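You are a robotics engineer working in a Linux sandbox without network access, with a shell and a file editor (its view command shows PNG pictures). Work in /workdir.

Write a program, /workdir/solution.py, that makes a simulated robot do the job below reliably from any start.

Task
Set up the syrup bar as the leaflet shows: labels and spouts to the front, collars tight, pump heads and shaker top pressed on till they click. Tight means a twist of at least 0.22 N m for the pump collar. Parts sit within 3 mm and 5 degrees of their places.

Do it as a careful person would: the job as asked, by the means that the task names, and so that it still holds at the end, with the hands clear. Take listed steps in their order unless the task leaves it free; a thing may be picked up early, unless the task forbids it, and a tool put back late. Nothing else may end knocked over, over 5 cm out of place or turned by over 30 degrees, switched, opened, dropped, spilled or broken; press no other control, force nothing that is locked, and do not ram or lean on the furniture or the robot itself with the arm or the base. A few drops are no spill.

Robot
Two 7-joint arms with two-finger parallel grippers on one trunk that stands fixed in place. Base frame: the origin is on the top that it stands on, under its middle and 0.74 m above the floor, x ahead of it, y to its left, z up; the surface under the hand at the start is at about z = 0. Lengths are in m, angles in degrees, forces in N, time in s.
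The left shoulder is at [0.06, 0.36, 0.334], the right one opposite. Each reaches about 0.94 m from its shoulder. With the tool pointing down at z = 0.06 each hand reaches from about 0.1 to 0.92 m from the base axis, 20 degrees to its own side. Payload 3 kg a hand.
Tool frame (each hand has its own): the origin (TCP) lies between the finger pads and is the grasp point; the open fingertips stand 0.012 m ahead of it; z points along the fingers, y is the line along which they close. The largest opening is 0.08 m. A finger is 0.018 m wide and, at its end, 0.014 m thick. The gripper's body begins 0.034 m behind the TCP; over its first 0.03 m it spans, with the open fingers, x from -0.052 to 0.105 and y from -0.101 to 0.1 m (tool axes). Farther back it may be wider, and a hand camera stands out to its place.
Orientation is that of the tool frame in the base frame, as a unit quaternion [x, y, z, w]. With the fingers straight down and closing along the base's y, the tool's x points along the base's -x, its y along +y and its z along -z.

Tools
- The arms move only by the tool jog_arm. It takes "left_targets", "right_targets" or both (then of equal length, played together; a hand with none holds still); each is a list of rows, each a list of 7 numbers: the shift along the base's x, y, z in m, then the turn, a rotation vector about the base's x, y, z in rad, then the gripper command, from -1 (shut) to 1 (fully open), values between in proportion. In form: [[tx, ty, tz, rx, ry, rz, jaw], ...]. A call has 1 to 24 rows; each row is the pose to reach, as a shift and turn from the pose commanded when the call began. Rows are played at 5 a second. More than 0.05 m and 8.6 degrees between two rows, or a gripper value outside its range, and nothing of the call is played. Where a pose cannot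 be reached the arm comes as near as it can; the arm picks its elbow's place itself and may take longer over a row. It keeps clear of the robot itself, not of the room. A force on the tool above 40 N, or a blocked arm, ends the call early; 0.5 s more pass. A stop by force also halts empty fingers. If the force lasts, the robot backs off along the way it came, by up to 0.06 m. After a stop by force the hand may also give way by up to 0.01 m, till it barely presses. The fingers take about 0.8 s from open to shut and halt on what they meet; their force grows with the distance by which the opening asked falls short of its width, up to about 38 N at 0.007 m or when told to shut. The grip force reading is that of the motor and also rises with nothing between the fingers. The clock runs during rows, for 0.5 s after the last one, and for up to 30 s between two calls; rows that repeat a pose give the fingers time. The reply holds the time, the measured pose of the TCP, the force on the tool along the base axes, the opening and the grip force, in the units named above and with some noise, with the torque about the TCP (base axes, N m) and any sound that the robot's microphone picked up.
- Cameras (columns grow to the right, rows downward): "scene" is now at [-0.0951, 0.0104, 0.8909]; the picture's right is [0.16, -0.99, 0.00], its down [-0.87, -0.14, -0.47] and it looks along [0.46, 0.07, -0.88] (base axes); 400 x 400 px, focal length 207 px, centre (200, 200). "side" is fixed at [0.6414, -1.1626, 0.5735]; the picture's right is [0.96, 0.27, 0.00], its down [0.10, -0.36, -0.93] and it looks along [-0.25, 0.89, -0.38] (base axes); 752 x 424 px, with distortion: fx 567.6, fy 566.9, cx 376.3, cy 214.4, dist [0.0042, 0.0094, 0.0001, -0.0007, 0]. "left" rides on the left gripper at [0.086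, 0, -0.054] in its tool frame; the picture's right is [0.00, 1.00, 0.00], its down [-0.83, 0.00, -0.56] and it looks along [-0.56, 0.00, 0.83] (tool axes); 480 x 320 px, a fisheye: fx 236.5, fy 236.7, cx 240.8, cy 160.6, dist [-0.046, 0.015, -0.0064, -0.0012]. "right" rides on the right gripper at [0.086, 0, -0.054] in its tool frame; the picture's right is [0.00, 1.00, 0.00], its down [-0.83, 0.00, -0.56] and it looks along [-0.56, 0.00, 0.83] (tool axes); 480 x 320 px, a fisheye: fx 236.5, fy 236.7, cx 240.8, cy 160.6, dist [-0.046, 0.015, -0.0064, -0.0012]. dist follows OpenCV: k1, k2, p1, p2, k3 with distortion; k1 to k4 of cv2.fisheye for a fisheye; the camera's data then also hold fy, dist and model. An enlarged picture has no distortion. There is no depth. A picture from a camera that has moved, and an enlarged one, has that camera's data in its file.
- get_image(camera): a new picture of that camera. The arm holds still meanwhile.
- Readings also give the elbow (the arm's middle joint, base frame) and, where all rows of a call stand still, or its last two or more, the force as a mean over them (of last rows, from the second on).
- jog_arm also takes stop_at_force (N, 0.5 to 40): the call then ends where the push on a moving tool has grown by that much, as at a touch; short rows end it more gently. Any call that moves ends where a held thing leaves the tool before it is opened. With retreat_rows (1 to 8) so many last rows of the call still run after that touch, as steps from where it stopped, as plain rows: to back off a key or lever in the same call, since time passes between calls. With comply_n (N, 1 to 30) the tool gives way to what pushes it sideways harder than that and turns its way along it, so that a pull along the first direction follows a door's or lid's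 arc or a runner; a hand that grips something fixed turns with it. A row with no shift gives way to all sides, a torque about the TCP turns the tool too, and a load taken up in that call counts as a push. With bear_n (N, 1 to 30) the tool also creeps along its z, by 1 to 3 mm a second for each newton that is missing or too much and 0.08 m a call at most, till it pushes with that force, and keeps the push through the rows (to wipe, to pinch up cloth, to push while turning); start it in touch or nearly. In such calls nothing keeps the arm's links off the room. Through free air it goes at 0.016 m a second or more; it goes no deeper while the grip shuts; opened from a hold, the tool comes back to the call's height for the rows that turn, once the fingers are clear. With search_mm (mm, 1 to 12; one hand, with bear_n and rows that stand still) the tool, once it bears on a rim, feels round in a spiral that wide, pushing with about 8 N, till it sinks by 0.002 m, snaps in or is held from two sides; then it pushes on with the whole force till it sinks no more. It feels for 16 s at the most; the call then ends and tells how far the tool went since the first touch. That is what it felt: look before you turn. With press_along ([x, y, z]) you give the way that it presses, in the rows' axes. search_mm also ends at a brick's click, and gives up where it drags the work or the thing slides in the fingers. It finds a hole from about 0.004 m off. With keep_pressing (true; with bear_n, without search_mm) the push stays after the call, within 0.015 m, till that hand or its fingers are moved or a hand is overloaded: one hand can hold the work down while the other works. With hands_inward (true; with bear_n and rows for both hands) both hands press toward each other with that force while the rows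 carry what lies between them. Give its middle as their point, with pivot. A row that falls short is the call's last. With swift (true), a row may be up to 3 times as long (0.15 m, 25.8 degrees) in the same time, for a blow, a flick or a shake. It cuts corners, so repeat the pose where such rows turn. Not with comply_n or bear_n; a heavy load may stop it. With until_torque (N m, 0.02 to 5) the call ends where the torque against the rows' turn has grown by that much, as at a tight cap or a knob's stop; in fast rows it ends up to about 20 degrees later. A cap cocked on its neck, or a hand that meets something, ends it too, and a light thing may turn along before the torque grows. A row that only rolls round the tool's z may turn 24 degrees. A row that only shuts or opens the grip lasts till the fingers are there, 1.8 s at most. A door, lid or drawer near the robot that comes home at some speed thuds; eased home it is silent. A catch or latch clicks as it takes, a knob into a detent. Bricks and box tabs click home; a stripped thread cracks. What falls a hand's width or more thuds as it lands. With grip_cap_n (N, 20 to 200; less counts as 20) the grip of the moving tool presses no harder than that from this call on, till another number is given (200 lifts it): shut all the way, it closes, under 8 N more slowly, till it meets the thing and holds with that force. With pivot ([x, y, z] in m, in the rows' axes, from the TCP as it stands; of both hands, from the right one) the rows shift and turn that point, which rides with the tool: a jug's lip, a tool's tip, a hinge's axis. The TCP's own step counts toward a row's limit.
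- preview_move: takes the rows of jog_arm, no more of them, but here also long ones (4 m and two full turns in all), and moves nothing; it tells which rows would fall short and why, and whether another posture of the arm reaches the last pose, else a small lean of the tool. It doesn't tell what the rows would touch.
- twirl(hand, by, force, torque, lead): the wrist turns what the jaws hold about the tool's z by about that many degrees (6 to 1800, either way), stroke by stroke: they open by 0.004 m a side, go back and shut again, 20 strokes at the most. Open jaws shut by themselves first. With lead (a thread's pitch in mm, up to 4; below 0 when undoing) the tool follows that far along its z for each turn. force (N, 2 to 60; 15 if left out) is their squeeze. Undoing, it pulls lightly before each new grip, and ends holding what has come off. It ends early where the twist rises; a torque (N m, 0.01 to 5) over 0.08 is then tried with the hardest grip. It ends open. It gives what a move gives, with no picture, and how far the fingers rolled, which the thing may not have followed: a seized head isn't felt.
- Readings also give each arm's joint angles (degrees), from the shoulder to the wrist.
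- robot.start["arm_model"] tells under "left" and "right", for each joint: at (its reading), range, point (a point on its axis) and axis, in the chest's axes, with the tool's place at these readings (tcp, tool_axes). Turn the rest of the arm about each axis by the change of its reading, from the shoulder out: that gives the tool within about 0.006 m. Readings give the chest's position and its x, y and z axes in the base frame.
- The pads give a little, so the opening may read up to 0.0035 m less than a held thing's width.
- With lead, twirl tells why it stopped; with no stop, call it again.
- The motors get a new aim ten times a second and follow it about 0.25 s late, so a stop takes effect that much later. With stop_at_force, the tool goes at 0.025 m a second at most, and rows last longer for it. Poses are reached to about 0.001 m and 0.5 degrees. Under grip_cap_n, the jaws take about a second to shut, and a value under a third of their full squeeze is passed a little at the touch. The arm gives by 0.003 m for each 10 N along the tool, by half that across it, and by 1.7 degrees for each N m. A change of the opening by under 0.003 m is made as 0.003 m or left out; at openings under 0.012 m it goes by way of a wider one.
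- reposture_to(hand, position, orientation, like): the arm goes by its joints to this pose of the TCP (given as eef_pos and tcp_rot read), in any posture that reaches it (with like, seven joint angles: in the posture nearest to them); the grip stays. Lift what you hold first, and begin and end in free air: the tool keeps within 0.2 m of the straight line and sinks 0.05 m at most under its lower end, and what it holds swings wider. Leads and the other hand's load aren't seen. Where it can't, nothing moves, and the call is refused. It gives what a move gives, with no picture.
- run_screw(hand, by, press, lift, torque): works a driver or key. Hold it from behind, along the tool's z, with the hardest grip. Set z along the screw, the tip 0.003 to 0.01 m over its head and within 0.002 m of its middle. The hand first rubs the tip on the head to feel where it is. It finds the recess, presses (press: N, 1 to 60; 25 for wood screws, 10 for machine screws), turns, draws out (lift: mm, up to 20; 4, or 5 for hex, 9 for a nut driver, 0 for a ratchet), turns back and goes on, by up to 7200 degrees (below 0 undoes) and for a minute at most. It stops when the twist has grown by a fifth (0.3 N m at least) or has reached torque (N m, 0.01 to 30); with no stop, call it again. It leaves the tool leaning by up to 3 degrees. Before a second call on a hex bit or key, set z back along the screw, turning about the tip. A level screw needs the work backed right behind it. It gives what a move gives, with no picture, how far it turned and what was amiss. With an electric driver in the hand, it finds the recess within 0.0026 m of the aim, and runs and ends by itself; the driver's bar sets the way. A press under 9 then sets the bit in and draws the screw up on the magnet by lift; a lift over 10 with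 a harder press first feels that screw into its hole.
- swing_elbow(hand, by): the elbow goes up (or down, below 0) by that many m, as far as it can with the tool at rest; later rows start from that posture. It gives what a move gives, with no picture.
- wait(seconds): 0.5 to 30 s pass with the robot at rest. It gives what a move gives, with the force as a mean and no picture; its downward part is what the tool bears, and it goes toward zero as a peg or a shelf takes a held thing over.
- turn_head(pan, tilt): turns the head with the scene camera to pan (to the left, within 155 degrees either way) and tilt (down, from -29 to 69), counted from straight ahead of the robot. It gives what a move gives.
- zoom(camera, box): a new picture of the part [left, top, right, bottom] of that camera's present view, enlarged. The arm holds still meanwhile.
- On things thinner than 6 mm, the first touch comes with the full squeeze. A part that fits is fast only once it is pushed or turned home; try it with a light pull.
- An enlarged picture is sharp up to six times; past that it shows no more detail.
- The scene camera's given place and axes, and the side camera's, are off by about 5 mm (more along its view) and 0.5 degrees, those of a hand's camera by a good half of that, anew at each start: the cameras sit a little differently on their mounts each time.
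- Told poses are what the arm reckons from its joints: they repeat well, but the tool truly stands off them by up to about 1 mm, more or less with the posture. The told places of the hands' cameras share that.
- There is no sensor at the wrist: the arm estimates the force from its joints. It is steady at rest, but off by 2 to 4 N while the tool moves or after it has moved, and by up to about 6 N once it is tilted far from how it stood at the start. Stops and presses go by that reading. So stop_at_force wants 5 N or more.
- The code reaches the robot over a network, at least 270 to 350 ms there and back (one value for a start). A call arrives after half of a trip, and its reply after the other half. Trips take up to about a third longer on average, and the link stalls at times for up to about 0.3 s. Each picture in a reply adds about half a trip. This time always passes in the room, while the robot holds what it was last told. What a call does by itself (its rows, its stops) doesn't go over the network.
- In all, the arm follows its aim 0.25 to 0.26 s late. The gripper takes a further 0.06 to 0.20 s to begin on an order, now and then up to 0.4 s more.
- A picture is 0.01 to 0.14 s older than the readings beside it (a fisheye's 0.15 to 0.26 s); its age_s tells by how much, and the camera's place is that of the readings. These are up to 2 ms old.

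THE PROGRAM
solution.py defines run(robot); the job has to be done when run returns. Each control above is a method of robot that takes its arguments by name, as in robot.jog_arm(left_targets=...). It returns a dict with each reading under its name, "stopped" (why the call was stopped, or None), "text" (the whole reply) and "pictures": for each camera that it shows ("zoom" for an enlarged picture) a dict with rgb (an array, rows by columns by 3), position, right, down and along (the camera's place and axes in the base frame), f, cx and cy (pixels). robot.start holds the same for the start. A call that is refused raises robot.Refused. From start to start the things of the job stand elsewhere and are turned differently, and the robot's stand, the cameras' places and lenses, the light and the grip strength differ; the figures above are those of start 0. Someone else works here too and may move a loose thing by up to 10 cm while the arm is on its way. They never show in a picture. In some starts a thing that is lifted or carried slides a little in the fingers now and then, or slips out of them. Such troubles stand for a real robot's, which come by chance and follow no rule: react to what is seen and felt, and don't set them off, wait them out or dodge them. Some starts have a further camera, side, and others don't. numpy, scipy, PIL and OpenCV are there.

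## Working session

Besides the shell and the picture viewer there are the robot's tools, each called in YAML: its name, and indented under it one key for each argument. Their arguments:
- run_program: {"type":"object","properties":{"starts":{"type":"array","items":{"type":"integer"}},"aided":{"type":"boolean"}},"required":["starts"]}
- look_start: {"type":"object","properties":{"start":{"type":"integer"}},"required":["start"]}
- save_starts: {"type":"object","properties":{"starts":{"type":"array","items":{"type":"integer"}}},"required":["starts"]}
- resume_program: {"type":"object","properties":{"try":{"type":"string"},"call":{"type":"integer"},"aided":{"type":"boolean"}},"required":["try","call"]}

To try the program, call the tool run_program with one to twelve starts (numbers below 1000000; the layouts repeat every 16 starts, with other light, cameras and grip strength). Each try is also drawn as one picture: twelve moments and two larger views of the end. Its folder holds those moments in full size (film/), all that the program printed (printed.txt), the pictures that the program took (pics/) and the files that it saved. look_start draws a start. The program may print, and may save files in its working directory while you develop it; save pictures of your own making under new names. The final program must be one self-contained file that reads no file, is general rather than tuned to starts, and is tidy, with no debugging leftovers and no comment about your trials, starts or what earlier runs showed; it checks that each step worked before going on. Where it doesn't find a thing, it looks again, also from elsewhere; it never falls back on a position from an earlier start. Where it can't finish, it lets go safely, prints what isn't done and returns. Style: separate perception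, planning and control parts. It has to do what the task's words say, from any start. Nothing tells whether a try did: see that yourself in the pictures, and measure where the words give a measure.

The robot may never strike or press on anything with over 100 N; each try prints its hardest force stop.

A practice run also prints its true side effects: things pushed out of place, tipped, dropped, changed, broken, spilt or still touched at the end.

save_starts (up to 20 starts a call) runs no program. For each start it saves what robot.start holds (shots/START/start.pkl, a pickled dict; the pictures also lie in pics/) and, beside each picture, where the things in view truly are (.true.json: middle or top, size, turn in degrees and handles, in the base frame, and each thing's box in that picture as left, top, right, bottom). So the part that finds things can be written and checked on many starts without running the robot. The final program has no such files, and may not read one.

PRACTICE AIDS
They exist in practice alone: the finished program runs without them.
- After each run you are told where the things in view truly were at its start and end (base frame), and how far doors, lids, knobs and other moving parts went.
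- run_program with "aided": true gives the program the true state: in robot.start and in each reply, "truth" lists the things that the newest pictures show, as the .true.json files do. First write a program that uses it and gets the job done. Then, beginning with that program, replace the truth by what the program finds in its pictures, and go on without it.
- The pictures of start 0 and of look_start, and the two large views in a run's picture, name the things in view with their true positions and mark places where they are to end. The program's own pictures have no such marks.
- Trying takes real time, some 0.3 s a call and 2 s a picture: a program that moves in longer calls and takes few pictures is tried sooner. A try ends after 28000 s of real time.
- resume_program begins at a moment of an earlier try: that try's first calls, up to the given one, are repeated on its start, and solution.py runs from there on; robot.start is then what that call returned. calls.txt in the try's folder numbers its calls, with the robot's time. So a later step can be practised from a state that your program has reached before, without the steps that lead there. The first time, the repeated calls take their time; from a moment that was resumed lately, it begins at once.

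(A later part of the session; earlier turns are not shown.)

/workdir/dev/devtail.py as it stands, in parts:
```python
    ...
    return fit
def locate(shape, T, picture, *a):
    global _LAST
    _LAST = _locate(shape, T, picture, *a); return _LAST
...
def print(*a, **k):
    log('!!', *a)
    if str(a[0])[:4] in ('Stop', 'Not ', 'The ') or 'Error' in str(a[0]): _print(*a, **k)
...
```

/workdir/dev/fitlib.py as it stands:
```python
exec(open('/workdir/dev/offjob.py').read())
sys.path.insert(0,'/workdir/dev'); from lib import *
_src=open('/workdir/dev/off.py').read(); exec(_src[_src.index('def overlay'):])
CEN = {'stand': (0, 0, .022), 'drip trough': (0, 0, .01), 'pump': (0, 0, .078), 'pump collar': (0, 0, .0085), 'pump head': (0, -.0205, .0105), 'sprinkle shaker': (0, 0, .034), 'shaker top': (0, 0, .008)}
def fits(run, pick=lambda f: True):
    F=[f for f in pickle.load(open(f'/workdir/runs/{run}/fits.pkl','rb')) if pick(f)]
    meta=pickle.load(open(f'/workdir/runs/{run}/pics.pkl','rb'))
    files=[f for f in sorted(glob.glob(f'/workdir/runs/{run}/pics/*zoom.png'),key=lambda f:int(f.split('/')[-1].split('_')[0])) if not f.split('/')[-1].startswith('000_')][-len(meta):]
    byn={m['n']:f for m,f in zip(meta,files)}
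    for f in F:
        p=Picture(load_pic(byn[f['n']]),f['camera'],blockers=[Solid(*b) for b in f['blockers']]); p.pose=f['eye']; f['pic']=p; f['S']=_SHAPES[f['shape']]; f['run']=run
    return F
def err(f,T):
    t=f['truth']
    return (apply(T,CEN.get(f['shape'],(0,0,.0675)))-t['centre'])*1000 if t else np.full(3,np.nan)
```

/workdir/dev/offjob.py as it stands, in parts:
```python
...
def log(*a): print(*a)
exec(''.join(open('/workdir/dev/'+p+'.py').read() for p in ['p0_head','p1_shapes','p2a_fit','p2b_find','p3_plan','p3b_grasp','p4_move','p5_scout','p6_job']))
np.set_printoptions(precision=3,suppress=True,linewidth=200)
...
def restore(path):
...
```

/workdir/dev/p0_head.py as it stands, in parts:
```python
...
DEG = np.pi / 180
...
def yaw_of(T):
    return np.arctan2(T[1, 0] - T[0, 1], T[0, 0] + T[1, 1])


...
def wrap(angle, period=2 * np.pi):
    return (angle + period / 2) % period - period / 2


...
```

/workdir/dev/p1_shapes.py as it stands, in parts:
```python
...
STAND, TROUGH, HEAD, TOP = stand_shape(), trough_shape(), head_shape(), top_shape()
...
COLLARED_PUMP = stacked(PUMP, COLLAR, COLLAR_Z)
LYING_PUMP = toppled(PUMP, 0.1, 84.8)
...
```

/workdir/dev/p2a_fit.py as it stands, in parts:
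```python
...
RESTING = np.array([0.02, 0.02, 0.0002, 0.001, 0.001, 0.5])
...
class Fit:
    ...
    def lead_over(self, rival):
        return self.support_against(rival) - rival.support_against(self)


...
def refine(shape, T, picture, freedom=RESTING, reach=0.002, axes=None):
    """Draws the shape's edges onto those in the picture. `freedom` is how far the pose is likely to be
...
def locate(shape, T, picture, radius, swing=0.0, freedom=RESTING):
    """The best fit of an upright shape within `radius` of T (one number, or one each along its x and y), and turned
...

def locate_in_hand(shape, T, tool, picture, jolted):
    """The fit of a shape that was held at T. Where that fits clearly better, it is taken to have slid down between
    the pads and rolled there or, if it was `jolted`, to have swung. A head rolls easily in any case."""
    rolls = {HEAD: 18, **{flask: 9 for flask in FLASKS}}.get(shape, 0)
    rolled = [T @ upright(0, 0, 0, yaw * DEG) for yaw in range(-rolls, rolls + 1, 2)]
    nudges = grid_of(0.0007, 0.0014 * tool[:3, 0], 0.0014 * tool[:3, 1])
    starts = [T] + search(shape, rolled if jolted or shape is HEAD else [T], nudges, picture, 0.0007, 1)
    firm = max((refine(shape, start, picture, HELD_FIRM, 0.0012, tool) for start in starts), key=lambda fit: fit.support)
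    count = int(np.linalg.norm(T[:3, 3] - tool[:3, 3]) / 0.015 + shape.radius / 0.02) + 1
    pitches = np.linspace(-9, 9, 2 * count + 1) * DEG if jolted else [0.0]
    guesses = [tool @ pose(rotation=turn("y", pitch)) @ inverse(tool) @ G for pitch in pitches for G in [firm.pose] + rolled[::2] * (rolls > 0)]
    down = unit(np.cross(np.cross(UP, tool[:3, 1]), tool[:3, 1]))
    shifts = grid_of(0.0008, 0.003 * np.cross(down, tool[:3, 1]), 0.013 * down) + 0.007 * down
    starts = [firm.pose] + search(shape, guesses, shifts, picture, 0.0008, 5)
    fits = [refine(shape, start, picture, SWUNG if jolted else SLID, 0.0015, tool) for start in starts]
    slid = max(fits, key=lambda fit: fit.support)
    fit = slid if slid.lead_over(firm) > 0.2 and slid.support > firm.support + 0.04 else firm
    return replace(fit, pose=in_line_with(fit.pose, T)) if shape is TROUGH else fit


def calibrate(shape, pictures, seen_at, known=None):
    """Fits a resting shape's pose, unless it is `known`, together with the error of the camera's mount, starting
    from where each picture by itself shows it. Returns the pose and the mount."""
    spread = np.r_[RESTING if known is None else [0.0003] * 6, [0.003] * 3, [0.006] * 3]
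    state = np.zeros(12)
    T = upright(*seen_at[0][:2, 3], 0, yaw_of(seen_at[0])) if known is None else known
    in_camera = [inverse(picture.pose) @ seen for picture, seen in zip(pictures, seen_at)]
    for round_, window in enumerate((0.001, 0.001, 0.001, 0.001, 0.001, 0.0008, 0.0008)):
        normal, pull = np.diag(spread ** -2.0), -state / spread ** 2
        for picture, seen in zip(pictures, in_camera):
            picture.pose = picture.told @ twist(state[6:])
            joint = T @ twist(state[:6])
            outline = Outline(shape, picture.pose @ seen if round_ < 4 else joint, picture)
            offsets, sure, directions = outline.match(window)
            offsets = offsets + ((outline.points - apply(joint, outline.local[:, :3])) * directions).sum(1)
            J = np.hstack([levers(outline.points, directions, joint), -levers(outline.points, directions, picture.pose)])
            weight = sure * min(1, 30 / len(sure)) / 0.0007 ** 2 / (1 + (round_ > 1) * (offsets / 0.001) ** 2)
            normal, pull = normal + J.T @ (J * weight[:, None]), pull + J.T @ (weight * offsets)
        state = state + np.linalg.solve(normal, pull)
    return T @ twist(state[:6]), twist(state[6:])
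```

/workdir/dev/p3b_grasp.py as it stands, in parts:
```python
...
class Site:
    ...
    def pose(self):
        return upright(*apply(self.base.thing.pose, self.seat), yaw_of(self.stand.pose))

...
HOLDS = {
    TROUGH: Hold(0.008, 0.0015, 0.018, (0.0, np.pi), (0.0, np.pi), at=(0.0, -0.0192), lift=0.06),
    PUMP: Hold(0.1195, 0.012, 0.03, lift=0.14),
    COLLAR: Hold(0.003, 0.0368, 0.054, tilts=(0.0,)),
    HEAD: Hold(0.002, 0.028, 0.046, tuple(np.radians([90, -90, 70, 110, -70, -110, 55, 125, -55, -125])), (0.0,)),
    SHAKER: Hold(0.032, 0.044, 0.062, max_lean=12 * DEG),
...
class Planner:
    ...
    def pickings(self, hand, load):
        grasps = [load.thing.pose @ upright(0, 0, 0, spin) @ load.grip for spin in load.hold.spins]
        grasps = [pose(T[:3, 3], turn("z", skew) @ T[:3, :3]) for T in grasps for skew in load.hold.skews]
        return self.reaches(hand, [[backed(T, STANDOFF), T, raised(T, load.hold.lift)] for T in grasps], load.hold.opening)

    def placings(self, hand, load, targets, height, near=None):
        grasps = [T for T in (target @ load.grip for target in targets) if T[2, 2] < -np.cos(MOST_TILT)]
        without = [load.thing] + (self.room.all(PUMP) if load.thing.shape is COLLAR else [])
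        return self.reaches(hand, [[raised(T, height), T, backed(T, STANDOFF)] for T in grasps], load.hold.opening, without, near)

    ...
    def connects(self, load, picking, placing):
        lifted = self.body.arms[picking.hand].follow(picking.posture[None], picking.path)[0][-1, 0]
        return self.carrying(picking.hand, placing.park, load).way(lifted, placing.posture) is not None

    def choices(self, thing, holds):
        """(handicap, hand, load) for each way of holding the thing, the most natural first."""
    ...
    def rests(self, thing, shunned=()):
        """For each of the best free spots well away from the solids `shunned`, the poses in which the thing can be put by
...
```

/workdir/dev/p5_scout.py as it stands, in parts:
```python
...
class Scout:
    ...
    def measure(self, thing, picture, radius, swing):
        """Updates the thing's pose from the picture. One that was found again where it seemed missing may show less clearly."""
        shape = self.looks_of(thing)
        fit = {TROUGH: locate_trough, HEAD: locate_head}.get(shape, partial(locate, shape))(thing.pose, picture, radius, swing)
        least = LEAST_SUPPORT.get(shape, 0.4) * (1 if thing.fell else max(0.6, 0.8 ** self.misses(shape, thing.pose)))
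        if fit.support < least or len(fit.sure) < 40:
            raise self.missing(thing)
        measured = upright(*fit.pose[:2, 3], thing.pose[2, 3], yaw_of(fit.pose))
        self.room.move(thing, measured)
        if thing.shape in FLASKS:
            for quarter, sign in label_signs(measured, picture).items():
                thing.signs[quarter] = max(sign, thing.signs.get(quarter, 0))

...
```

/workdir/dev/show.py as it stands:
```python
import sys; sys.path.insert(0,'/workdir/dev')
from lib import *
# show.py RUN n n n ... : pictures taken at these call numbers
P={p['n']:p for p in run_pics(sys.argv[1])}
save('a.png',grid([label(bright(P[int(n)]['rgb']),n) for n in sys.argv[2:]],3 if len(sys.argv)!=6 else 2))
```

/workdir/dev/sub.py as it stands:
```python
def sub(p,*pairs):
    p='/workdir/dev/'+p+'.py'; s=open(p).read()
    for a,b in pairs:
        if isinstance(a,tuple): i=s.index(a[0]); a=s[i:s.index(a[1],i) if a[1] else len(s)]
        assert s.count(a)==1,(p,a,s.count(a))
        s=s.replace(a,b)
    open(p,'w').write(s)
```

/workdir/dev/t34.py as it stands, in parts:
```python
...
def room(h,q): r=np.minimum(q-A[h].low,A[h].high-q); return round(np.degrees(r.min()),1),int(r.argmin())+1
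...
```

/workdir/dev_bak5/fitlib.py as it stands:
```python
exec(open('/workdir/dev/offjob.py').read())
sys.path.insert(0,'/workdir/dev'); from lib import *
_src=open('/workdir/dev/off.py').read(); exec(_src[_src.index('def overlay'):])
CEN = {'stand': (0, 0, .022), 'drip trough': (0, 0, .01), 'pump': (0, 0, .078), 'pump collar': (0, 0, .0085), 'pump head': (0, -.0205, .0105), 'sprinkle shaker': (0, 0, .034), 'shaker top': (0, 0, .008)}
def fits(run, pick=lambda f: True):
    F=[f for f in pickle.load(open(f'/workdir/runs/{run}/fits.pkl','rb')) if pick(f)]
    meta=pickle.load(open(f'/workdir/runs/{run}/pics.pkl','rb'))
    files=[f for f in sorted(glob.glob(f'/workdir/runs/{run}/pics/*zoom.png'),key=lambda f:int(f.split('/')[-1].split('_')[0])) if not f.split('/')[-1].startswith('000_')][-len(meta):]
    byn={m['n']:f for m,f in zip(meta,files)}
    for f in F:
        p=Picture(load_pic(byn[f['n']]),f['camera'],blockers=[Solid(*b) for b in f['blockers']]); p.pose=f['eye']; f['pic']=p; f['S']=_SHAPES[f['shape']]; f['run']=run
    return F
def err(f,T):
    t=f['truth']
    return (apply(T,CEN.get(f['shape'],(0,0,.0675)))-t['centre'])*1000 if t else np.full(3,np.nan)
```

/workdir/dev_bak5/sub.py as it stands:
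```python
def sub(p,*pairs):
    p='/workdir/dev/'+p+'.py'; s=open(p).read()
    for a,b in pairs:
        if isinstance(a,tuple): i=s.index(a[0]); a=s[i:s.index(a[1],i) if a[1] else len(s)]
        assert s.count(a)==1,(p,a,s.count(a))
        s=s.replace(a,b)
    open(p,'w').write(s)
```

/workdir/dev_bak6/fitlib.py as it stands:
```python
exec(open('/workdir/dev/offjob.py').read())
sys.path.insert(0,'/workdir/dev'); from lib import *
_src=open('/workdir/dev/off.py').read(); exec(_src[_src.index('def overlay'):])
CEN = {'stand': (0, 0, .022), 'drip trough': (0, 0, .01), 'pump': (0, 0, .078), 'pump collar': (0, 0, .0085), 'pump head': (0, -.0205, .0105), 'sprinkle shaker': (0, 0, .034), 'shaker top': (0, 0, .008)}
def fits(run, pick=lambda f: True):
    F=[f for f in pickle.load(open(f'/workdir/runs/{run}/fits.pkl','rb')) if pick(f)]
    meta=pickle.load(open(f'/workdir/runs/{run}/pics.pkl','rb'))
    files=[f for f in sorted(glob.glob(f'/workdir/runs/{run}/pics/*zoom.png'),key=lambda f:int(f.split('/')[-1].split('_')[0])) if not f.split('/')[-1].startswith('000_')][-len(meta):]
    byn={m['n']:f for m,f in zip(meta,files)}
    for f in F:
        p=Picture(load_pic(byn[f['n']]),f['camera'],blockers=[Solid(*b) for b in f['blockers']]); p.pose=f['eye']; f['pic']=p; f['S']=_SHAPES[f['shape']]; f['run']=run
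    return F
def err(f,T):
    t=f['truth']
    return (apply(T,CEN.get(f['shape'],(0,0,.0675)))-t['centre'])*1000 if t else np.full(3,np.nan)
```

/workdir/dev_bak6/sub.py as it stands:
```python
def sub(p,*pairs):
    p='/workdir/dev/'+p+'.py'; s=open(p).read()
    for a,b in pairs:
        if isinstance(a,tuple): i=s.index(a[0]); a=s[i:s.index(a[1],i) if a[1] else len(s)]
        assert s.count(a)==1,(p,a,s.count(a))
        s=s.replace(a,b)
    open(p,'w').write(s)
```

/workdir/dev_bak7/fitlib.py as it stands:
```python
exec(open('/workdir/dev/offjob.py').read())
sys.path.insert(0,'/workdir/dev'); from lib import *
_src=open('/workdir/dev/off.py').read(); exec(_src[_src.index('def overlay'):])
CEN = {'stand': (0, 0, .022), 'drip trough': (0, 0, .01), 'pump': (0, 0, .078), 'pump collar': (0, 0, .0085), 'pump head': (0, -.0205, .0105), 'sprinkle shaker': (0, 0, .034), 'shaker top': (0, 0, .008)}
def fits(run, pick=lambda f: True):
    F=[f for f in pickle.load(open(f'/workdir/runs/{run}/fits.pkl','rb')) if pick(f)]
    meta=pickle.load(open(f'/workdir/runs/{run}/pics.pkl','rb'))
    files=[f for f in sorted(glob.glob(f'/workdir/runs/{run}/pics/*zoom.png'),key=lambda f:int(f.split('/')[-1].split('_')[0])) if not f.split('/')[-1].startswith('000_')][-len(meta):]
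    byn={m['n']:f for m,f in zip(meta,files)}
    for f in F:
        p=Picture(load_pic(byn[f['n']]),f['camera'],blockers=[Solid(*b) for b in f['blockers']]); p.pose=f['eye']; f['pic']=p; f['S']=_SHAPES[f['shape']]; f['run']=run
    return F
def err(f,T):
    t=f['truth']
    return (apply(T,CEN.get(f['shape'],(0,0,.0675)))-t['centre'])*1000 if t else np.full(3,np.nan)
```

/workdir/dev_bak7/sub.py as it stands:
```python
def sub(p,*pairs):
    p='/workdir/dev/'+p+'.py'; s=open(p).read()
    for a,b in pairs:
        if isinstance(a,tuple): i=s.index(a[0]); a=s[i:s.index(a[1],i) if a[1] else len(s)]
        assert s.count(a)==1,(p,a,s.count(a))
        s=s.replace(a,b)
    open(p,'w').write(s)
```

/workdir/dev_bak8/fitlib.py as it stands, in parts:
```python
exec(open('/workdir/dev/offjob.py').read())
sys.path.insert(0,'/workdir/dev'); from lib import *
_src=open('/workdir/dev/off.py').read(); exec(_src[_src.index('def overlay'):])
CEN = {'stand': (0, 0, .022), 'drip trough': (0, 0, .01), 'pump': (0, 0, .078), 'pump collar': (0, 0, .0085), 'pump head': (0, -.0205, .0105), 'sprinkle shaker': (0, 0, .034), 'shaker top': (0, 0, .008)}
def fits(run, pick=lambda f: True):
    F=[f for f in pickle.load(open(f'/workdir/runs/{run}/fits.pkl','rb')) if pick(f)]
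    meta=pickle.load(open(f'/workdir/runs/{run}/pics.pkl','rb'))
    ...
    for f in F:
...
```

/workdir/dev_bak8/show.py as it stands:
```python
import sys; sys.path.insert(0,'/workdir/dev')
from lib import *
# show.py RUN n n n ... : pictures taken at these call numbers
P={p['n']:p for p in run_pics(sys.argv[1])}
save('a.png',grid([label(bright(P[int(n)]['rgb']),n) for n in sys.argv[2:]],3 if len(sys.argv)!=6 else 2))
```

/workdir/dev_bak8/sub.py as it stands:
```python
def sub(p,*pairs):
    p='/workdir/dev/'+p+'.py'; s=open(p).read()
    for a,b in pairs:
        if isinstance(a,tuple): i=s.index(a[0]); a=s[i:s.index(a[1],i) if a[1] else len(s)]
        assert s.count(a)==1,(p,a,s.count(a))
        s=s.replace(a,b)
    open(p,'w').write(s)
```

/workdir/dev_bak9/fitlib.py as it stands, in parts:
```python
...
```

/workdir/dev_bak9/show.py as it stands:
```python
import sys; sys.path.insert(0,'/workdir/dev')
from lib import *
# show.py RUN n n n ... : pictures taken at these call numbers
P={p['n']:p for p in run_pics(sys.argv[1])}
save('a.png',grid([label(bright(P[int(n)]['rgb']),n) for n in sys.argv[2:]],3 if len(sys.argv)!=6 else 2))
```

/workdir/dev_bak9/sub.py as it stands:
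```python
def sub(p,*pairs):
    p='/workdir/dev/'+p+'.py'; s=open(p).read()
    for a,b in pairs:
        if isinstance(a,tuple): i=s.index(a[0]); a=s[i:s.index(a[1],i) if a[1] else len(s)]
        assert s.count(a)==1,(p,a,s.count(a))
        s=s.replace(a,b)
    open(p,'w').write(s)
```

```bash
cd /workdir; awk '/== chocolate flask/,/does not go in/' runs/034_start108/log.txt | grep -E 'measure|in hand|stopped|!!' | cut -c1-200; echo; awk '/== raspberry flask/,/== mint/' runs/034_start109/log.txt | grep -E 'measure|in hand|!!' | cut -c1-170; echo;  awk '/== raspberry flask/,/does not go in/' runs/028_start122/log.txt | grep -E 'measure|in hand|!!' | cut -c1-170
```

```text
   #132 measure chocolate flask 0.69 197 moved [-1.4 -3.7  0.3] -0.1 ERR [-0.8 -0.6 -0.2] yaw -0.6 tilt 0.0/0
   #135 measure chocolate flask 0.7 201 moved [ 0.  -0.2  0.3] -0.3 ERR [-0.8 -0.8 -0.2] yaw -0.9 tilt 0.0/0
   #143 in hand 0.7 179 [-1.   0.3  0.1] [0.1 0.1 0. ] ERR [-1.3 -1.5  0.6] yaw -0.4 tilt 0.2/0 | before ERR [-1.6 -0.6  0.7] yaw -0.4 tilt 0.1/0
   #143 measure stand 0.74 121 moved [ 1.4  3.3 -0. ] 0.0 ERR [-1.4  1.9 -0. ] yaw -0.2 tilt 0.0/0
   #146 in hand 0.75 169 [-0.2 -1.2 -0.4] [-0.   0.1 -0.2] ERR [-0.9 -1.1  0.7] yaw -0.1 tilt 0.3/0 | before ERR [ 0.3 -1.   0.3] yaw -0.3 tilt 0.2/0
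   #146 measure stand 0.7 84 moved [ 0.5  5.  -0. ] 0.2 ERR [-0.9  6.8 -0. ] yaw 0.0 tilt 0.0/0
#149 jog_arm {'stop_at_force': 7} l d=[  0.    0.  -38.3] j=-1.00 n=20 t 289.7 p [0.4155, -0.0567, 0.1723] F [-0.8, -0.2, -1.4] T [0.11, -0.05, 0.1] w 0.0277 26.2  stopped in row 4 (left hand): the fo
#150 jog_arm {'stop_at_force': 11} l d=[  0.   0. -38.] j=-1.00 n=19 t 291.4 p [0.4156, -0.057, 0.1722] F [-1.0, 0.0, -1.4] T [-0.02, -0.07, 0.07] w 0.0277 26.1  stopped in row 4 (left hand): the forc
!! chocolate flask: the chocolate flask does not go in

   #133 measure raspberry flask 0.71 211 moved [ 0.4 -0.7  0.1] -1.4 ERR [-0.3 -0.7 -0.4] yaw 0.3 tilt 0.1/0
   #136 measure raspberry flask 0.66 200 moved [0.5 0.5 0.4] -0.5 ERR [ 0.4 -0.2 -0.1] yaw -0.2 tilt 0.1/0
   #139 measure raspberry flask 0.62 201 moved [1.  1.  0.1] 1.9 ERR [ 1.3  0.8 -0.4] yaw 1.7 tilt 0.0/0
   #148 in hand 0.62 182 [ 0.4 -0.2  0.1] [-0.3  0.  -0.7] ERR [-1.   2.   0.3] yaw 3.3 tilt 0.4/0 | before ERR [-0.9  2.4  0.4] yaw 2.5 tilt 0.2/0
   #148 measure stand 0.74 330 moved [-0.2  0.6  0. ] -0.1 ERR [ 0.3 -0.9  0. ] yaw 0.5 tilt 0.0/0
   #151 in hand 0.66 175 [ 0.3 -1.5  0.3] [-0.1  0.   5.7] ERR [0.1 0.7 0.2] yaw -3.1 tilt 0.1/1 | before ERR [-1.2  0.9  0.5] yaw 2.6 tilt 0.1/1
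   #151 measure stand 0.71 304 moved [ 0.1 -0.2  0. ] 0.1 ERR [ 0.4 -1.1  0. ] yaw 0.6 tilt 0.0/0
#156 jog_arm {'bear_n': 12, 'search_mm': 4, 'press_along': [0, 0, -1]} r d=[0. 0. 0.] j=-1.00 n=3 t 313.6 p [0.409, -0.1424, 0.1443] F [-1.1, 0.5, -2.7] T [0.05, -0.06, -
   #159 measure raspberry flask 0.63 176 moved [-0.2 -0.7 -0.1] 2.4 ERR [ 0.7 -1.6 -0.6] yaw 0.3 tilt 0.0/0
   #161 measure raspberry flask 0.6 185 moved [ 1.3 -0.2  0.1] -0.0 ERR [ 2.  -1.8 -0.4] yaw 0.3 tilt 0.0/0

   #208 measure raspberry flask 0.65 212 moved [ 0.2 -1.4  0.1] 0.1 ERR [-1.4 -0.5 -0.4] yaw 0.2 tilt 0.0/0
   #210 measure raspberry flask 0.52 209 moved [-0.7  2.8  0.2] 1.7 ERR [-2.   2.3 -0.3] yaw 2.0 tilt 0.0/0
   #214 measure raspberry flask 0.63 142 moved [ 2.2 -2.2  0.3] -1.9 ERR [ 0.1  0.1 -0.2] yaw 0.0 tilt 0.0/0
   #217 measure raspberry flask 0.69 144 moved [ 0.2 -0.2  0.3] 0.0 ERR [ 0.3 -0.1 -0.2] yaw 0.1 tilt 0.0/0
   #223 in hand 0.67 107 [ 0.8 -0.2 -0.1] [-0.7  0.3  1. ] ERR [ 0.2 -0.6  1.2] yaw -1.5 tilt 0.3/0 | before ERR [ 1.2 -0.5  0.7] yaw -0.3 tilt 0.1/0
   #223 measure stand 0.7 581 moved [0.4 1.2 0. ] -0.3 ERR [-0.1  0.4  0. ] yaw -0.6 tilt 0.0/0
   #226 in hand 0.74 104 [-1.1 -0.1  0.1] [ 0.2 -1.1 -1.7] ERR [ 2.3  0.7 -0.3] yaw -0.0 tilt 1.5/0 | before ERR [0.2 0.1 0.3] yaw -1.6 tilt 0.3/0
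   #226 measure stand 0.69 611 moved [ 0.2  0.  -0. ] -0.0 ERR [ 0.1  0.4 -0. ] yaw -0.6 tilt 0.0/0
!! raspberry flask: the raspberry flask does not go in
```

```bash
cd /workdir; export OMP_NUM_THREADS=1 OPENBLAS_NUM_THREADS=1
cat > dev/t46.py <<'E'
# stand measurements: strength of the weakest direction against the error along it
exec(open('/workdir/dev/fitlib.py').read())
out=[]
runs=[r.split('/')[-1] for r in sorted(glob.glob('/workdir/runs/0[23]*_start*')) if int(r.split('/')[-1][:3]) in (28,29,32,34,35)][int(sys.argv[1])::2]
for run in runs:
    try: F=fits(run,lambda f:f['kind']=='rest' and f['shape']=='stand' and f['truth'])
    except Exception as e: continue
    for f in F:
        p=f['pic']; fit=refine(STAND,f['fit'],p,RESTING,.0006); own=refine(STAND,f['T'],p,RESTING,.002); p._tones={}
        a=fit.across@fit.pose[:3,:3]; w=(fit.sure[:,None]*a[:,:2]**2).sum(0)
        loc=lambda T:(err(f,T)@f['fit'][:3,:3])[:2]
        out.append((run,f['n'],len(fit.sure),w,loc(f['fit']),loc(f['T']),loc(own.pose),fit.support,own.support,fit.lead_over(own)))
pickle.dump(out,open(f'/workdir/v/stand{sys.argv[1]}.pkl','wb'))
E
(timeout 570 python3 dev/t46.py 0 & timeout 570 python3 dev/t46.py 1; wait); python3 - <<'E'
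import pickle,numpy as np
np.set_printoptions(precision=1,suppress=True)
D=sum((pickle.load(open(f'/workdir/v/stand{i}.pkl','rb')) for i in (0,1)),[]); print(len(D))
for k,n in ((4,'fit'),(5,'prior'),(6,'own')): print(n,np.percentile(np.abs([d[k] for d in D]),[50,90,99,100],axis=0).T.tolist().__repr__()[:0],np.percentile(np.abs([d[k] for d in D]),[50,90,99,100],axis=0).T)
print('weak',np.percentile([d[3].min() for d in D],[0,1,5,10,50]))
for d in sorted(D,key=lambda d:-np.abs(d[4]).max())[:10]+[None]+sorted(D,key=lambda d:d[3].min())[:8]+[None]+sorted(D,key=lambda d:-np.abs(d[6]).max())[:6]: print(d and (d[0][:3]+d[0][9:],d[1],d[2],*[str(v) for v in d[3:7]],'%.2f %.2f lead %.2f'%d[7:]))
E
python3 dev/show.py 034_start108 143 146
```

```text
487
fit  [[0.6 1.4 2.8 6.8]
 [0.7 1.8 3.  4.4]]
prior  [[0.6 1.4 2.8 6.8]
 [0.7 1.8 3.  4.4]]
own  [[0.6 1.4 2.8 6.3]
 [0.7 1.8 2.9 3.8]]
weak [ 0.   9.9 20.1 34.2 77.3]
('034108', 146, 84, '[ 0.  53.9]', '[-6.8 -0.9]', '[-1.9 -1.4]', '[-1.  -0.9]', '0.70 0.64 lead -0.21')
('029121', 86, 97, '[14.3 47.8]', '[4.4 0.9]', '[1.  2.5]', '[1.2 3.8]', '0.69 0.48 lead 0.20')
('029113', 179, 290, '[ 43.3 126.4]', '[-0.9  4.4]', '[-1.  2.]', '[-1.1  1.6]', '0.60 0.70 lead -0.11')
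('028119', 160, 411, '[ 46.8 208.9]', '[-4.   1.3]', '[-0.3  1.1]', '[-0.7  1.3]', '0.63 0.63 lead 0.02')
('034105', 126, 116, '[25.6 35.5]', '[-0.4 -3.5]', '[ 0.1 -1. ]', '[-0.4 -1.3]', '0.56 0.57 lead 0.03')
('032105', 82, 113, '[26.7 35.3]', '[-0.6 -3.5]', '[0.8 0. ]', '[-0.5 -1.3]', '0.60 0.52 lead 0.15')
('034108', 189, 88, '[13.9 42.4]', '[ 3.4 -0.9]', '[-0.2 -1.6]', '[ 0.5 -0.9]', '0.69 0.67 lead -0.03')
('032105', 85, 103, '[35.6 39.8]', '[-0.4 -3.1]', '[-0.6 -3.5]', '[-0.4 -3.1]', '0.78 0.78 lead 0.00')
('035105', 99, 88, '[34.9 27.1]', '[-0.4 -3. ]', '[-0.5 -2.9]', '[-0.4 -3. ]', '0.76 0.74 lead 0.00')
('029118', 199, 303, '[ 32.5 127. ]', '[-1.2  3. ]', '[-1.4 -0.1]', '[-1.4  0.1]', '0.54 0.55 lead -0.02')
None
('034108', 146, 84, '[ 0.  53.9]', '[-6.8 -0.9]', '[-1.9 -1.4]', '[-1.  -0.9]', '0.70 0.64 lead -0.21')
('032103', 78, 257, '[ 5.  50.7]', '[-1.8  0.2]', '[-1.2  0.5]', '[-1.8  0.2]', '0.65 0.63 lead 0.00')
('028119', 80, 266, '[ 5.6 57.8]', '[0.3 0.4]', '[0.1 0.2]', '[0.3 0.4]', '0.67 0.67 lead 0.00')
('028119', 77, 207, '[ 7.5 63.5]', '[0.1 0.2]', '[0.2 0.2]', '[0.  0.2]', '0.67 0.67 lead 0.00')
('034104', 189, 155, '[ 9.  70.8]', '[ 1.9 -0.1]', '[-2.  0.]', '[-1.8 -0. ]', '0.55 0.54 lead -0.05')
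('034104', 192, 137, '[10.1 69.8]', '[ 2.  -0.1]', '[ 1.9 -0.1]', '[ 1.9 -0. ]', '0.63 0.62 lead 0.00')
('032103', 75, 193, '[10.9 38.5]', '[-1.2  0.5]', '[-1.4  0.3]', '[-1.4 -0.1]', '0.63 0.67 lead -0.01')
('034108', 153, 124, '[11.7 60.5]', '[-1.3 -0.5]', '[-6.8 -0.9]', '[-6.3 -0.5]', '0.63 0.60 lead -0.05')
None
('034108', 153, 124, '[11.7 60.5]', '[-1.3 -0.5]', '[-6.8 -0.9]', '[-6.3 -0.5]', '0.63 0.60 lead -0.05')
('029121', 89, 106, '[28.7 22.1]', '[ 0.3 -2.7]', '[4.4 1.1]', '[ 4.  -0.7]', '0.54 0.63 lead -0.09')
('028119', 163, 387, '[ 46.6 205.5]', '[-0.6  1.4]', '[-4.   1.3]', '[-3.9  1.4]', '0.67 0.64 lead 0.06')
('029121', 86, 97, '[14.3 47.8]', '[4.4 0.9]', '[1.  2.5]', '[1.2 3.8]', '0.69 0.48 lead 0.20')
('034108', 210, 647, '[140.  337.8]', '[ 0.3 -2.1]', '[ 3.5 -0.9]', '[ 3.5 -2.1]', '0.78 0.63 lead 0.40')
('029113', 539, 169, '[44.4 50.8]', '[-1.   1.7]', '[-0.9  4.4]', '[-1.6  3.2]', '0.69 0.54 lead 0.25')
```

View /workdir/v/a.png

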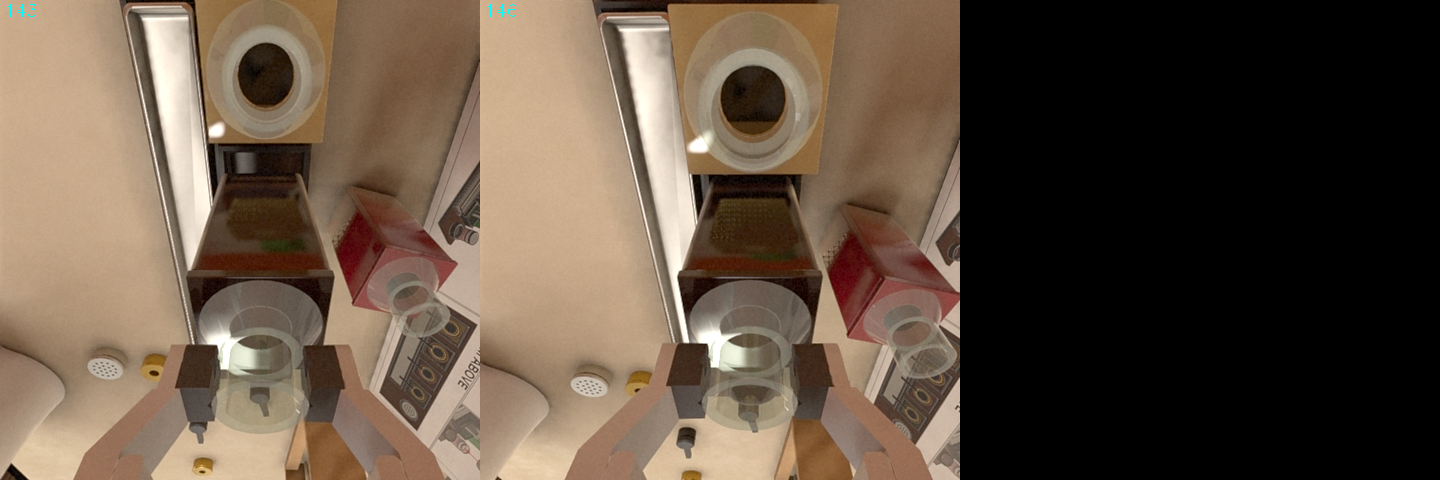

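```bash
cd /workdir; export OMP_NUM_THREADS=1 OPENBLAS_NUM_THREADS=1
cat > dev/t47.py <<'E'
exec(open('/workdir/dev/fitlib.py').read())
out=[]
runs=[r.split('/')[-1] for r in sorted(glob.glob('/workdir/runs/0[23]*_start*')) if int(r.split('/')[-1][:3]) in (29,32,34,35)][int(sys.argv[1])::2]
for run in runs:
    try: F=fits(run,lambda f:f['kind']=='rest' and '#' not in f['shape'] and f['truth'] and f['truth']['tilt']<4 and f['args'][0]<=.012 and f['support']>.3)
    except Exception as e: continue
    for f in F:
        p=f['pic']; S=COLLARED_PUMP if f.get('looks') else f['S']; fit=refine(S,f['fit'],p,RESTING,.0006); own=refine(S,f['T'],p,RESTING,.002); p._tones={}
        e=lambda T:np.r_[np.linalg.norm(err(f,T)[:2]),abs(np.degrees(wrap(yaw_of(T)-f['truth']['yaw']*DEG,S.symmetry or 1e-6)))]
        out.append((run,f['n'],f['shape'].split()[-1],f['args'][0],e(f['fit']),e(f['T']),e(own.pose),fit.support,own.support,fit.lead_over(own)))
pickle.dump(out,open(f'/workdir/v/own{sys.argv[1]}.pkl','wb'))
E
(timeout 578 python3 dev/t47.py 0 & timeout 578 python3 dev/t47.py 1; wait); cat > dev/t48.py <<'E'
import pickle,numpy as np,collections
np.set_printoptions(precision=1,suppress=True)
D=sum((pickle.load(open(f'/workdir/v/own{i}.pkl','rb')) for i in (0,1)),[]); G=collections.defaultdict(list)
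for d in D: G[d[2],d[3]].append(d)
for k,L in sorted(G.items()):
    s=f'{k[0]:7s}{k[1]:.3f} n={len(L):4d}'
    for th in (-9,0.1,0.2,9):
        E=np.array([d[4] if d[9]>th else d[6] for d in L]); s+=f' | {th}: {np.percentile(E[:,0],[90,99,100])} y{E[:,1].max():.1f}' if k[0]!='top' else f' | {th}: {np.percentile(E[:,0],[90,99,100])}'
    print(s)
E
python3 dev/t48.py
```

```text
collar 0.003 n=  88 | -9: [1.7 2.4 2.5] y0.0 | 0.1: [1.7 2.8 4.4] y0.0 | 0.2: [1.7 2.8 4.4] y0.0 | 9: [1.7 2.8 4.4] y0.0
collar 0.012 n=  90 | -9: [1.6 2.2 2.4] y0.0 | 0.1: [1.6 2.2 2.4] y0.0 | 0.2: [1.6 2.2 2.4] y0.0 | 9: [1.6 4.6 4.7] y0.0
flask  0.002 n=   1 | -9: [1.3 1.3 1.3] y0.2 | 0.1: [1.3 1.3 1.3] y0.2 | 0.2: [1.3 1.3 1.3] y0.2 | 9: [1.3 1.3 1.3] y0.2
flask  0.003 n= 135 | -9: [1.9 3.6 4.3] y3.0 | 0.1: [1.9 3.2 3.6] y2.3 | 0.2: [1.9 3.2 3.6] y2.3 | 9: [2.  2.8 3.6] y2.7
flask  0.005 n= 172 | -9: [1.4 2.2 2.4] y4.0 | 0.1: [1.4 2.2 2.4] y2.7 | 0.2: [1.4 2.2 2.4] y2.7 | 9: [1.6 3.7 6.3] y2.7
flask  0.008 n= 130 | -9: [1.8 2.9 3.2] y1.6 | 0.1: [1.8 2.9 3.2] y1.4 | 0.2: [1.8 2.9 3.2] y1.4 | 9: [1.8 3.1 3.4] y1.4
flask  0.012 n= 275 | -9: [2.4 3.3 4.6] y2.2 | 0.1: [2.4 3.1 4.6] y1.4 | 0.2: [2.4 3.1 4.6] y1.4 | 9: [2.8 6.2 9.2] y6.3
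head   0.003 n=  87 | -9: [ 2.2  8.4 13.1] y43.3 | 0.1: [ 2.2  8.4 13.3] y44.7 | 0.2: [ 2.2  8.4 13.3] y44.7 | 9: [ 2.2  8.4 13.3] y44.7
head   0.012 n=  45 | -9: [1.6 2.4 2.8] y1.3 | 0.1: [1.6 2.4 2.8] y1.3 | 0.2: [1.6 2.4 2.8] y1.3 | 9: [2.  4.1 4.3] y3.6
pump   0.003 n= 105 | -9: [1.9 2.6 2.7] y0.0 | 0.1: [1.9 2.6 2.7] y0.0 | 0.2: [1.7 2.5 2.6] y0.0 | 9: [1.7 2.5 2.6] y0.0
pump   0.005 n= 158 | -9: [1.6 2.5 2.6] y0.0 | 0.1: [1.6 2.5 2.6] y0.0 | 0.2: [1.6 2.5 2.6] y0.0 | 9: [1.6 2.5 2.6] y0.0
pump   0.008 n=  86 | -9: [1.4 2.1 2.1] y0.0 | 0.1: [1.4 2.1 2.1] y0.0 | 0.2: [1.4 2.1 2.1] y0.0 | 9: [1.4 2.1 2.1] y0.0
pump   0.012 n= 105 | -9: [1.5 2.1 2.3] y0.0 | 0.1: [1.5 2.1 2.3] y0.0 | 0.2: [1.5 2.1 2.3] y0.0 | 9: [ 2.2  6.1 10.4] y0.0
shaker 0.003 n=  18 | -9: [3.2 4.1 4.2] y0.0 | 0.1: [2.2 2.8 3. ] y0.0 | 0.2: [2.2 2.8 3. ] y0.0 | 9: [2.2 2.8 3. ] y0.0
shaker 0.005 n=  18 | -9: [1.5 2.2 2.3] y0.0 | 0.1: [1.5 2.2 2.3] y0.0 | 0.2: [1.5 2.2 2.3] y0.0 | 9: [1.5 2.2 2.3] y0.0
shaker 0.008 n=  18 | -9: [1.8 2.  2.1] y0.0 | 0.1: [1.7 2.  2.1] y0.0 | 0.2: [1.7 2.  2.1] y0.0 | 9: [1.8 2.  2.1] y0.0
shaker 0.012 n=  18 | -9: [1.7 2.2 2.3] y0.0 | 0.1: [2.  6.7 7.6] y0.0 | 0.2: [2.  6.7 7.6] y0.0 | 9: [ 7.  12.  12.9] y0.0
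stand  0.005 n= 352 | -9: [2.3 3.5 6.9] y0.9 | 0.1: [2.1 3.4 6.3] y0.9 | 0.2: [2.1 3.2 6.3] y0.9 | 9: [2.2 3.8 6.3] y0.9
trough 0.003 n=  33 | -9: [2.3 2.7 2.8] y1.5 | 0.1: [ 7.7  9.6 10.1] y1.4 | 0.2: [ 7.7  9.6 10.1] y1.4 | 9: [ 7.7  9.6 10.1] y1.4
trough 0.008 n=  32 | -9: [2.4 3.7 3.7] y0.9 | 0.1: [2.5 3.  3.1] y0.9 | 0.2: [2.5 3.  3.1] y0.9 | 9: [2.4 3.  3.1] y0.9
trough 0.012 n=  33 | -9: [2.1 2.7 2.7] y0.8 | 0.1: [2.5 3.  3. ] y0.8 | 0.2: [2.8 3.1 3.1] y0.8 | 9: [2.8 3.1 3.1] y0.8
```

```bash
cd /workdir; export OMP_NUM_THREADS=1 OPENBLAS_NUM_THREADS=1
python3 - <<'E'
exec(open('/workdir/dev/sub.py').read())
sub('p2a_fit',
('''def locate_in_hand(''','''def relocate(shape, T, picture, radius, swing):
    """The fit of a thing that was last seen at T. A pose known to a few millimetres gives way only to a clearly better one."""
    if shape in (TROUGH, HEAD):
        return (locate_trough if shape is TROUGH else locate_head)(T, picture, radius, swing)
    fit, kept = locate(shape, T, picture, radius, swing), refine(shape, T, picture)
    return fit if radius > 0.005 or max(fit.lead_over(kept), fit.support - kept.support) > 0.16 else kept


def locate_in_hand('''))
sub('p5_scout',
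('''{TROUGH: locate_trough, HEAD: locate_head}.get(shape, partial(locate, shape))(thing.pose, picture, radius, swing)''','''relocate(shape, thing.pose, picture, radius, swing)'''))
sub('devtail',(('def locate(shape, T, picture, *a):','def calibrate('),'''_relocate = relocate
def relocate(*a):
    global _LAST
    _LAST = _relocate(*a); return _LAST
'''))
import pickle,numpy as np
D=sum((pickle.load(open(f'/workdir/v/own{i}.pkl','rb')) for i in (0,1)),[])
for d in D:
    if d[2]=='head' and (d[4][0]>3 or d[4][1]>3): print(d)
E
for s in 108 111 109 105; do echo "--- $s"; grep -A900 'DROPPED' runs/035_start$s/log.txt | grep -E '!!|==|found pump#|j=-1.00 n=1 ' | sed 's/jog_arm//; s/d=\[0. 0. 0.\]//; s/T \[.*\] w/w/' | cut -c1-140 | tail -13; done
```

```text
('029_start118', 623, 'head', 0.003, array([ 5.44915687, 11.4279554 ]), array([ 3.75943903, 10.55766967]), array([ 5.4945593, 11.4707034]), np.float64(0.5832951426237593), np.float64(0.573613906515036), np.float64(0.0))
('029_start117', 486, 'head', 0.003, array([13.05983084, 43.29373254]), array([ 4.59317768, 14.37620814]), array([3.62954482, 2.90037277]), np.float64(0.5194584080129508), np.float64(0.3148061711718843), np.float64(0.08013452629478368))
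('029_start117', 490, 'head', 0.003, array([ 7.63188808, 26.39994493]), array([13.42235601, 43.28894955]), array([13.30382263, 44.6577307 ]), np.float64(0.5510027895405643), np.float64(0.4335140443544776), np.float64(0.04335938213302673))
('029_start117', 494, 'head', 0.003, array([ 6.81085927, 24.17567155]), array([ 7.52833489, 26.28894955]), array([ 7.59230893, 27.20155279]), np.float64(0.4231623555163792), np.float64(0.41215648438093244), np.float64(0.02229871227991441))
('029_start127', 437, 'head', 0.003, array([3.88126324, 0.0561142 ]), array([2.81542682, 0.21254809]), array([3.90592243, 0.06835916]), np.float64(0.5765536395895099), np.float64(0.5702915852336503), np.float64(0.0))
('029_start127', 452, 'head', 0.003, array([4.8094018 , 0.37120956]), array([2.30113343, 0.31503484]), array([4.79547566, 0.36009984]), np.float64(0.6415061964464052), np.float64(0.6181115610883215), np.float64(0.0))
--- 108
!! pump of the cake batter flask: the pump has fallen and can't be stood up
#490   r  j=-1.00 n=1 t 1380.0 p [0.4773, 0.2673, 0.0142] F [0.4, -0.5, 1.1] w 0.011 25.5  
#493   r d=[ 2.4 -1.  -0.4] j=-1.00 n=1 t 1385.6 p [0.4793, 0.2666, 0.1537] F [-0.3, -0.1, 0.1] w 0.011 26.0  
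#506   r  j=-1.00 n=1 t 1433.8 p [0.4799, 0.2649, 0.0141] F [-0.1, -1.0, 0.7] w 0.011 25.9  
#509   r d=[-0.8  1.3 -0.4] j=-1.00 n=1 t 1439.3 p [0.4786, 0.2663, 0.1536] F [0.6, -1.2, -0.5] w 0.011 25.7  
#522   r  j=-1.00 n=1 t 1490.8 p [0.4761, 0.2654, 0.0142] F [0.1, -1.1, 1.7] w 0.0106 25.7  
#525   r d=[ 3.   0.8 -0.7] j=-1.00 n=1 t 1496.5 p [0.479, 0.2663, 0.1534] F [-0.9, -0.4, -0.4] w 0.0106 26.0  
#538   r  j=-1.00 n=1 t 1548.0 p [0.4805, 0.2643, 0.0142] F [-0.9, 0.0, 1.9] w 0.011 25.6  
#541   r d=[-0.9  2.1 -0.7] j=-1.00 n=1 t 1553.6 p [0.4796, 0.2667, 0.1531] F [0.2, -1.0, -0.7] w 0.0106 25.6  
#554   r  j=-1.00 n=1 t 1603.2 p [0.4703, 0.2708, 0.014] F [-1.5, -0.4, 2.7] w 0.0106 26.6  
#558   r d=[-0.4  1.  -0.4] j=-1.00 n=1 t 1610.1 p [0.4793, 0.267, 0.154] F [-0.4, -3.0, 0.4] w 0.0106 26.3  
!! pump of the cake batter flask: the pump has fallen and can't be stood up
== FAILED the pump of the cake batter flask could not be fitted
--- 111
== DROPPED 229 pump [ 551. -117.  310.]
#230   l  j=-1.00 n=1 t 481.5 p [0.548, -0.0175, 0.3286] F [1.4, -0.3, -0.5] w 0.0 33.1  
!! pump of the cake batter flask: injected
   #232 found pump#0 [535. -23.   0.] ERR [ 2.3  1.7 -6. ] yaw 92.0 tilt 0.0/94
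!! pump of the cake batter flask: the pump is not where it was
   #237 found pump#0 [534. -27.   0.] ERR [ 0.8 -1.7 -6. ] yaw 92.3 tilt 0.0/94
!! pump of the cake batter flask: the pump is not where it was
   #292 found pump#0 [565.   8.   0.] 
!! pump of the cake batter flask: the pump is not where it was
!! pump of the cake batter flask: a pump is not to be found
== FAILED the pump of the cake batter flask could not be fitted
--- 109
== DROPPED 288 pump [ 467. -356.  299.]
#289   r  j=-1.00 n=1 t 590.8 p [0.4853, -0.2617, 0.3222] F [-1.3, -0.3, 1.2] w 0.0 25.5  
!! pump of the cake batter flask: injected
   #291 found pump#0 [ 480. -231.    0.] ERR [ 1.4  0.1 -0. ] yaw -73.8 tilt 0.0/85
#307   l  j=-1.00 n=1 t 661.2 p [0.3461, -0.4009, 0.0175] F [0.8, -0.9, -0.9] w 0.068 33.9  
#313   l d=[-0.5 -1.2 -0.6] j=-1.00 n=1 t 672.7 p [0.5503, 0.21, 0.0577] F [0.5, 0.5, -0.3] w 0.068 33.8  
!! pump of the cake batter flask: the pump has fallen and can't be stood up
!! pump of the cake batter flask: the pump has fallen and can't be stood up
!! pump of the cake batter flask: the pump has fallen and can't be stood up
!! pump of the cake batter flask: the pump has fallen and can't be stood up
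== FAILED the pump of the cake batter flask could not be fitted
--- 105
#561  {'stop_at_force': 8} r d=[  0.   0. -17.] j=-1.00 n=1 t 1487.3 p [0.4473, -0.0498, 0.1985] F [1.4, -2.2, -1.0] w 0.0112 34.1  
== pump of the mint flask
#574   r  j=-1.00 n=1 t 1513.6 p [0.4101, -0.5052, 0.1391] F [-0.1, -0.8, -0.2] w 0.0112 33.8  
== DROPPED 577 pump [ 427. -479.  288.]
#578   r  j=-1.00 n=1 t 1522.7 p [0.4641, -0.389, 0.3127] F [0.7, -2.3, -2.0] w 0.0 25.1  
!! pump of the mint flask: injected
!! pump of the mint flask: a pump is not to be found
!! pump of the mint flask: a pump is not to be found
   #741 found pump#0 [ 377. -281.    0.] ERR [  3.2  -9.5 -12. ] yaw 81.9 tilt 0.0/88
!! pump of the mint flask: the pump is not where it was
   #746 found pump#0 [ 370. -280.    0.] ERR [ -3.3  -7.6 -12. ] yaw 83.0 tilt 0.0/88
!! pump of the mint flask: the pump is not where it was
== FAILED the pump of the mint flask could not be fitted
```

```bash
cd /workdir; export OMP_NUM_THREADS=1 OPENBLAS_NUM_THREADS=1
dev/lg 029_start117 478 512 | grep -E 'measure|in hand|!!|done|heard|r[0-9]+\.[0-9] j=-1' | cut -c1-190
cat > dev/t49.py <<'E'
exec(open('/workdir/dev/offjob.py').read())
import glob
f=sorted(glob.glob('/workdir/runs/035_start108/cp_*.pkl'),key=lambda f:int(f.split('_')[-1][:-4]))[-1]
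job=restore(f); room,pl=job.room,job.planner; th=[t for t in room.things if t.shape is LYING_PUMP][0]; print(th.pose[:3,3],np.degrees(yaw_of(th.pose)))
targets=next(pl.rests(th)); print(targets[0][:3,3])
for _,hand,load in pl.choices(th,[HOLDS[LYING_PUMP]]):
    G=load.grip; pk=pl.pickings(hand,load); ps=pl.placings(hand,load,targets,.14)
    if ps or pk and abs(G[0,2])>.3: print(hand,'fingers x %.2f'%G[0,2],'cam x %.1f'%G[0,0],len(pk),len(ps), pk and ps and [pl.connects(load,pk[0],p) for p in ps[:3]])
E
python3 dev/t49.py
```

```text
#484 jog {F22} l d=[0. 0. -22.8] j=-1.00 n=12 p [0.404 -0.0505 0.1976] F [-1.4 0.4 2.6] w 0.0274 27.4 heard: snap | stopped in row 10: FORCE
 #486 measure pump head 0.49 146 moved [-0.3 -0.9 0.5] -28.9 ERR [-0.1 13.1 0. ] yaw -43.3 tilt 0.0/0
#488 jog l d=[-0.6 -0.1 0. ] r29.0 j=-1.00 n=4 p [0.4029 -0.0501 0.1977] F [0.3 -2.2 3.3] w 0.0274 27.2 
 #490 measure pump head 0.53 148 moved [0.9 -0. 0.5] 16.9 ERR [-5.7 5.1 0. ] yaw -26.4 tilt 0.0/0
#492 jog l d=[0.4 0.4 0. ] r16.9 j=-1.00 n=3 p [0.4031 -0.0499 0.1978] F [-1.3 -1.1 2.5] w 0.0274 27.7 
 #494 measure pump head 0.41 151 moved [-2.6 -1.8 -0.2] 2.1 ERR [-5.2 4.5 -0.8] yaw -24.2 tilt 0.0/0
 #497 measure pump head 0.77 222 moved [2.2 2.8 -0. ] 24.4 ERR [-0.7 -1.1 -0.6] yaw 0.2 tilt 0.0/0
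 #500 measure pump head 0.72 218 moved [0.4 1.6 -0. ] 0.5 ERR [-0.2 0.3 -0.5] yaw 0.7 tilt 0.0/0
 #503 measure pump head 0.64 221 moved [0.3 0.6 0.1] 0.1 ERR [0.1 0.9 -0.4] yaw 0.7 tilt 0.0/0
 #504 measure pump head 0.67 221 moved [0.1 0. 0.1] 0.0 ERR [0.2 0.9 -0.5] yaw 0.7 tilt 0.0/0
#506 jog l d=[-0.2 0.2 0. ] r27.0 j=-1.00 n=4 p [0.4051 -0.0492 0.1943] F [-0.2 -0.9 -0.1] w 0.0274 27.2 
 #508 measure pump head 0.67 221 moved [0.5 -0.5 0.1] 0.1 ERR [1.3 -0.3 -0.4] yaw -0.2 tilt 0.0/0
 #511 measure pump head 0.64 251 moved [-0.9 -0.4 -0. ] 0.1 ERR [0.4 -0.8 -0.5] yaw -0.1 tilt 0.0/0
 done head of the raspberry flask [(raspberry s [0.405 -0.049 0.084] -90.0 0) (pump [0.405 -0.049 0.113] -60.0 0) (pump head [0.384 -0.049 0.191] -89.0 0) (pump collar [0.405 -0.049 0.147] 1
[0.454 0.235 0.   ] -116.78929600552425
[ 0.503 -0.456  0.104]
right fingers x 0.42 cam x -0.9 0 8 []
right fingers x 0.50 cam x -0.9 0 10 []
right fingers x -0.50 cam x -0.9 2 0 []
right fingers x 0.50 cam x 0.9 0 10 []
left fingers x 0.42 cam x -0.9 2 0 []
left fingers x -0.50 cam x -0.9 2 0 []
left fingers x 0.50 cam x 0.9 2 0 []
right fingers x 0.71 cam x 0.7 0 22 []
right fingers x 0.87 cam x 0.5 0 22 []
```

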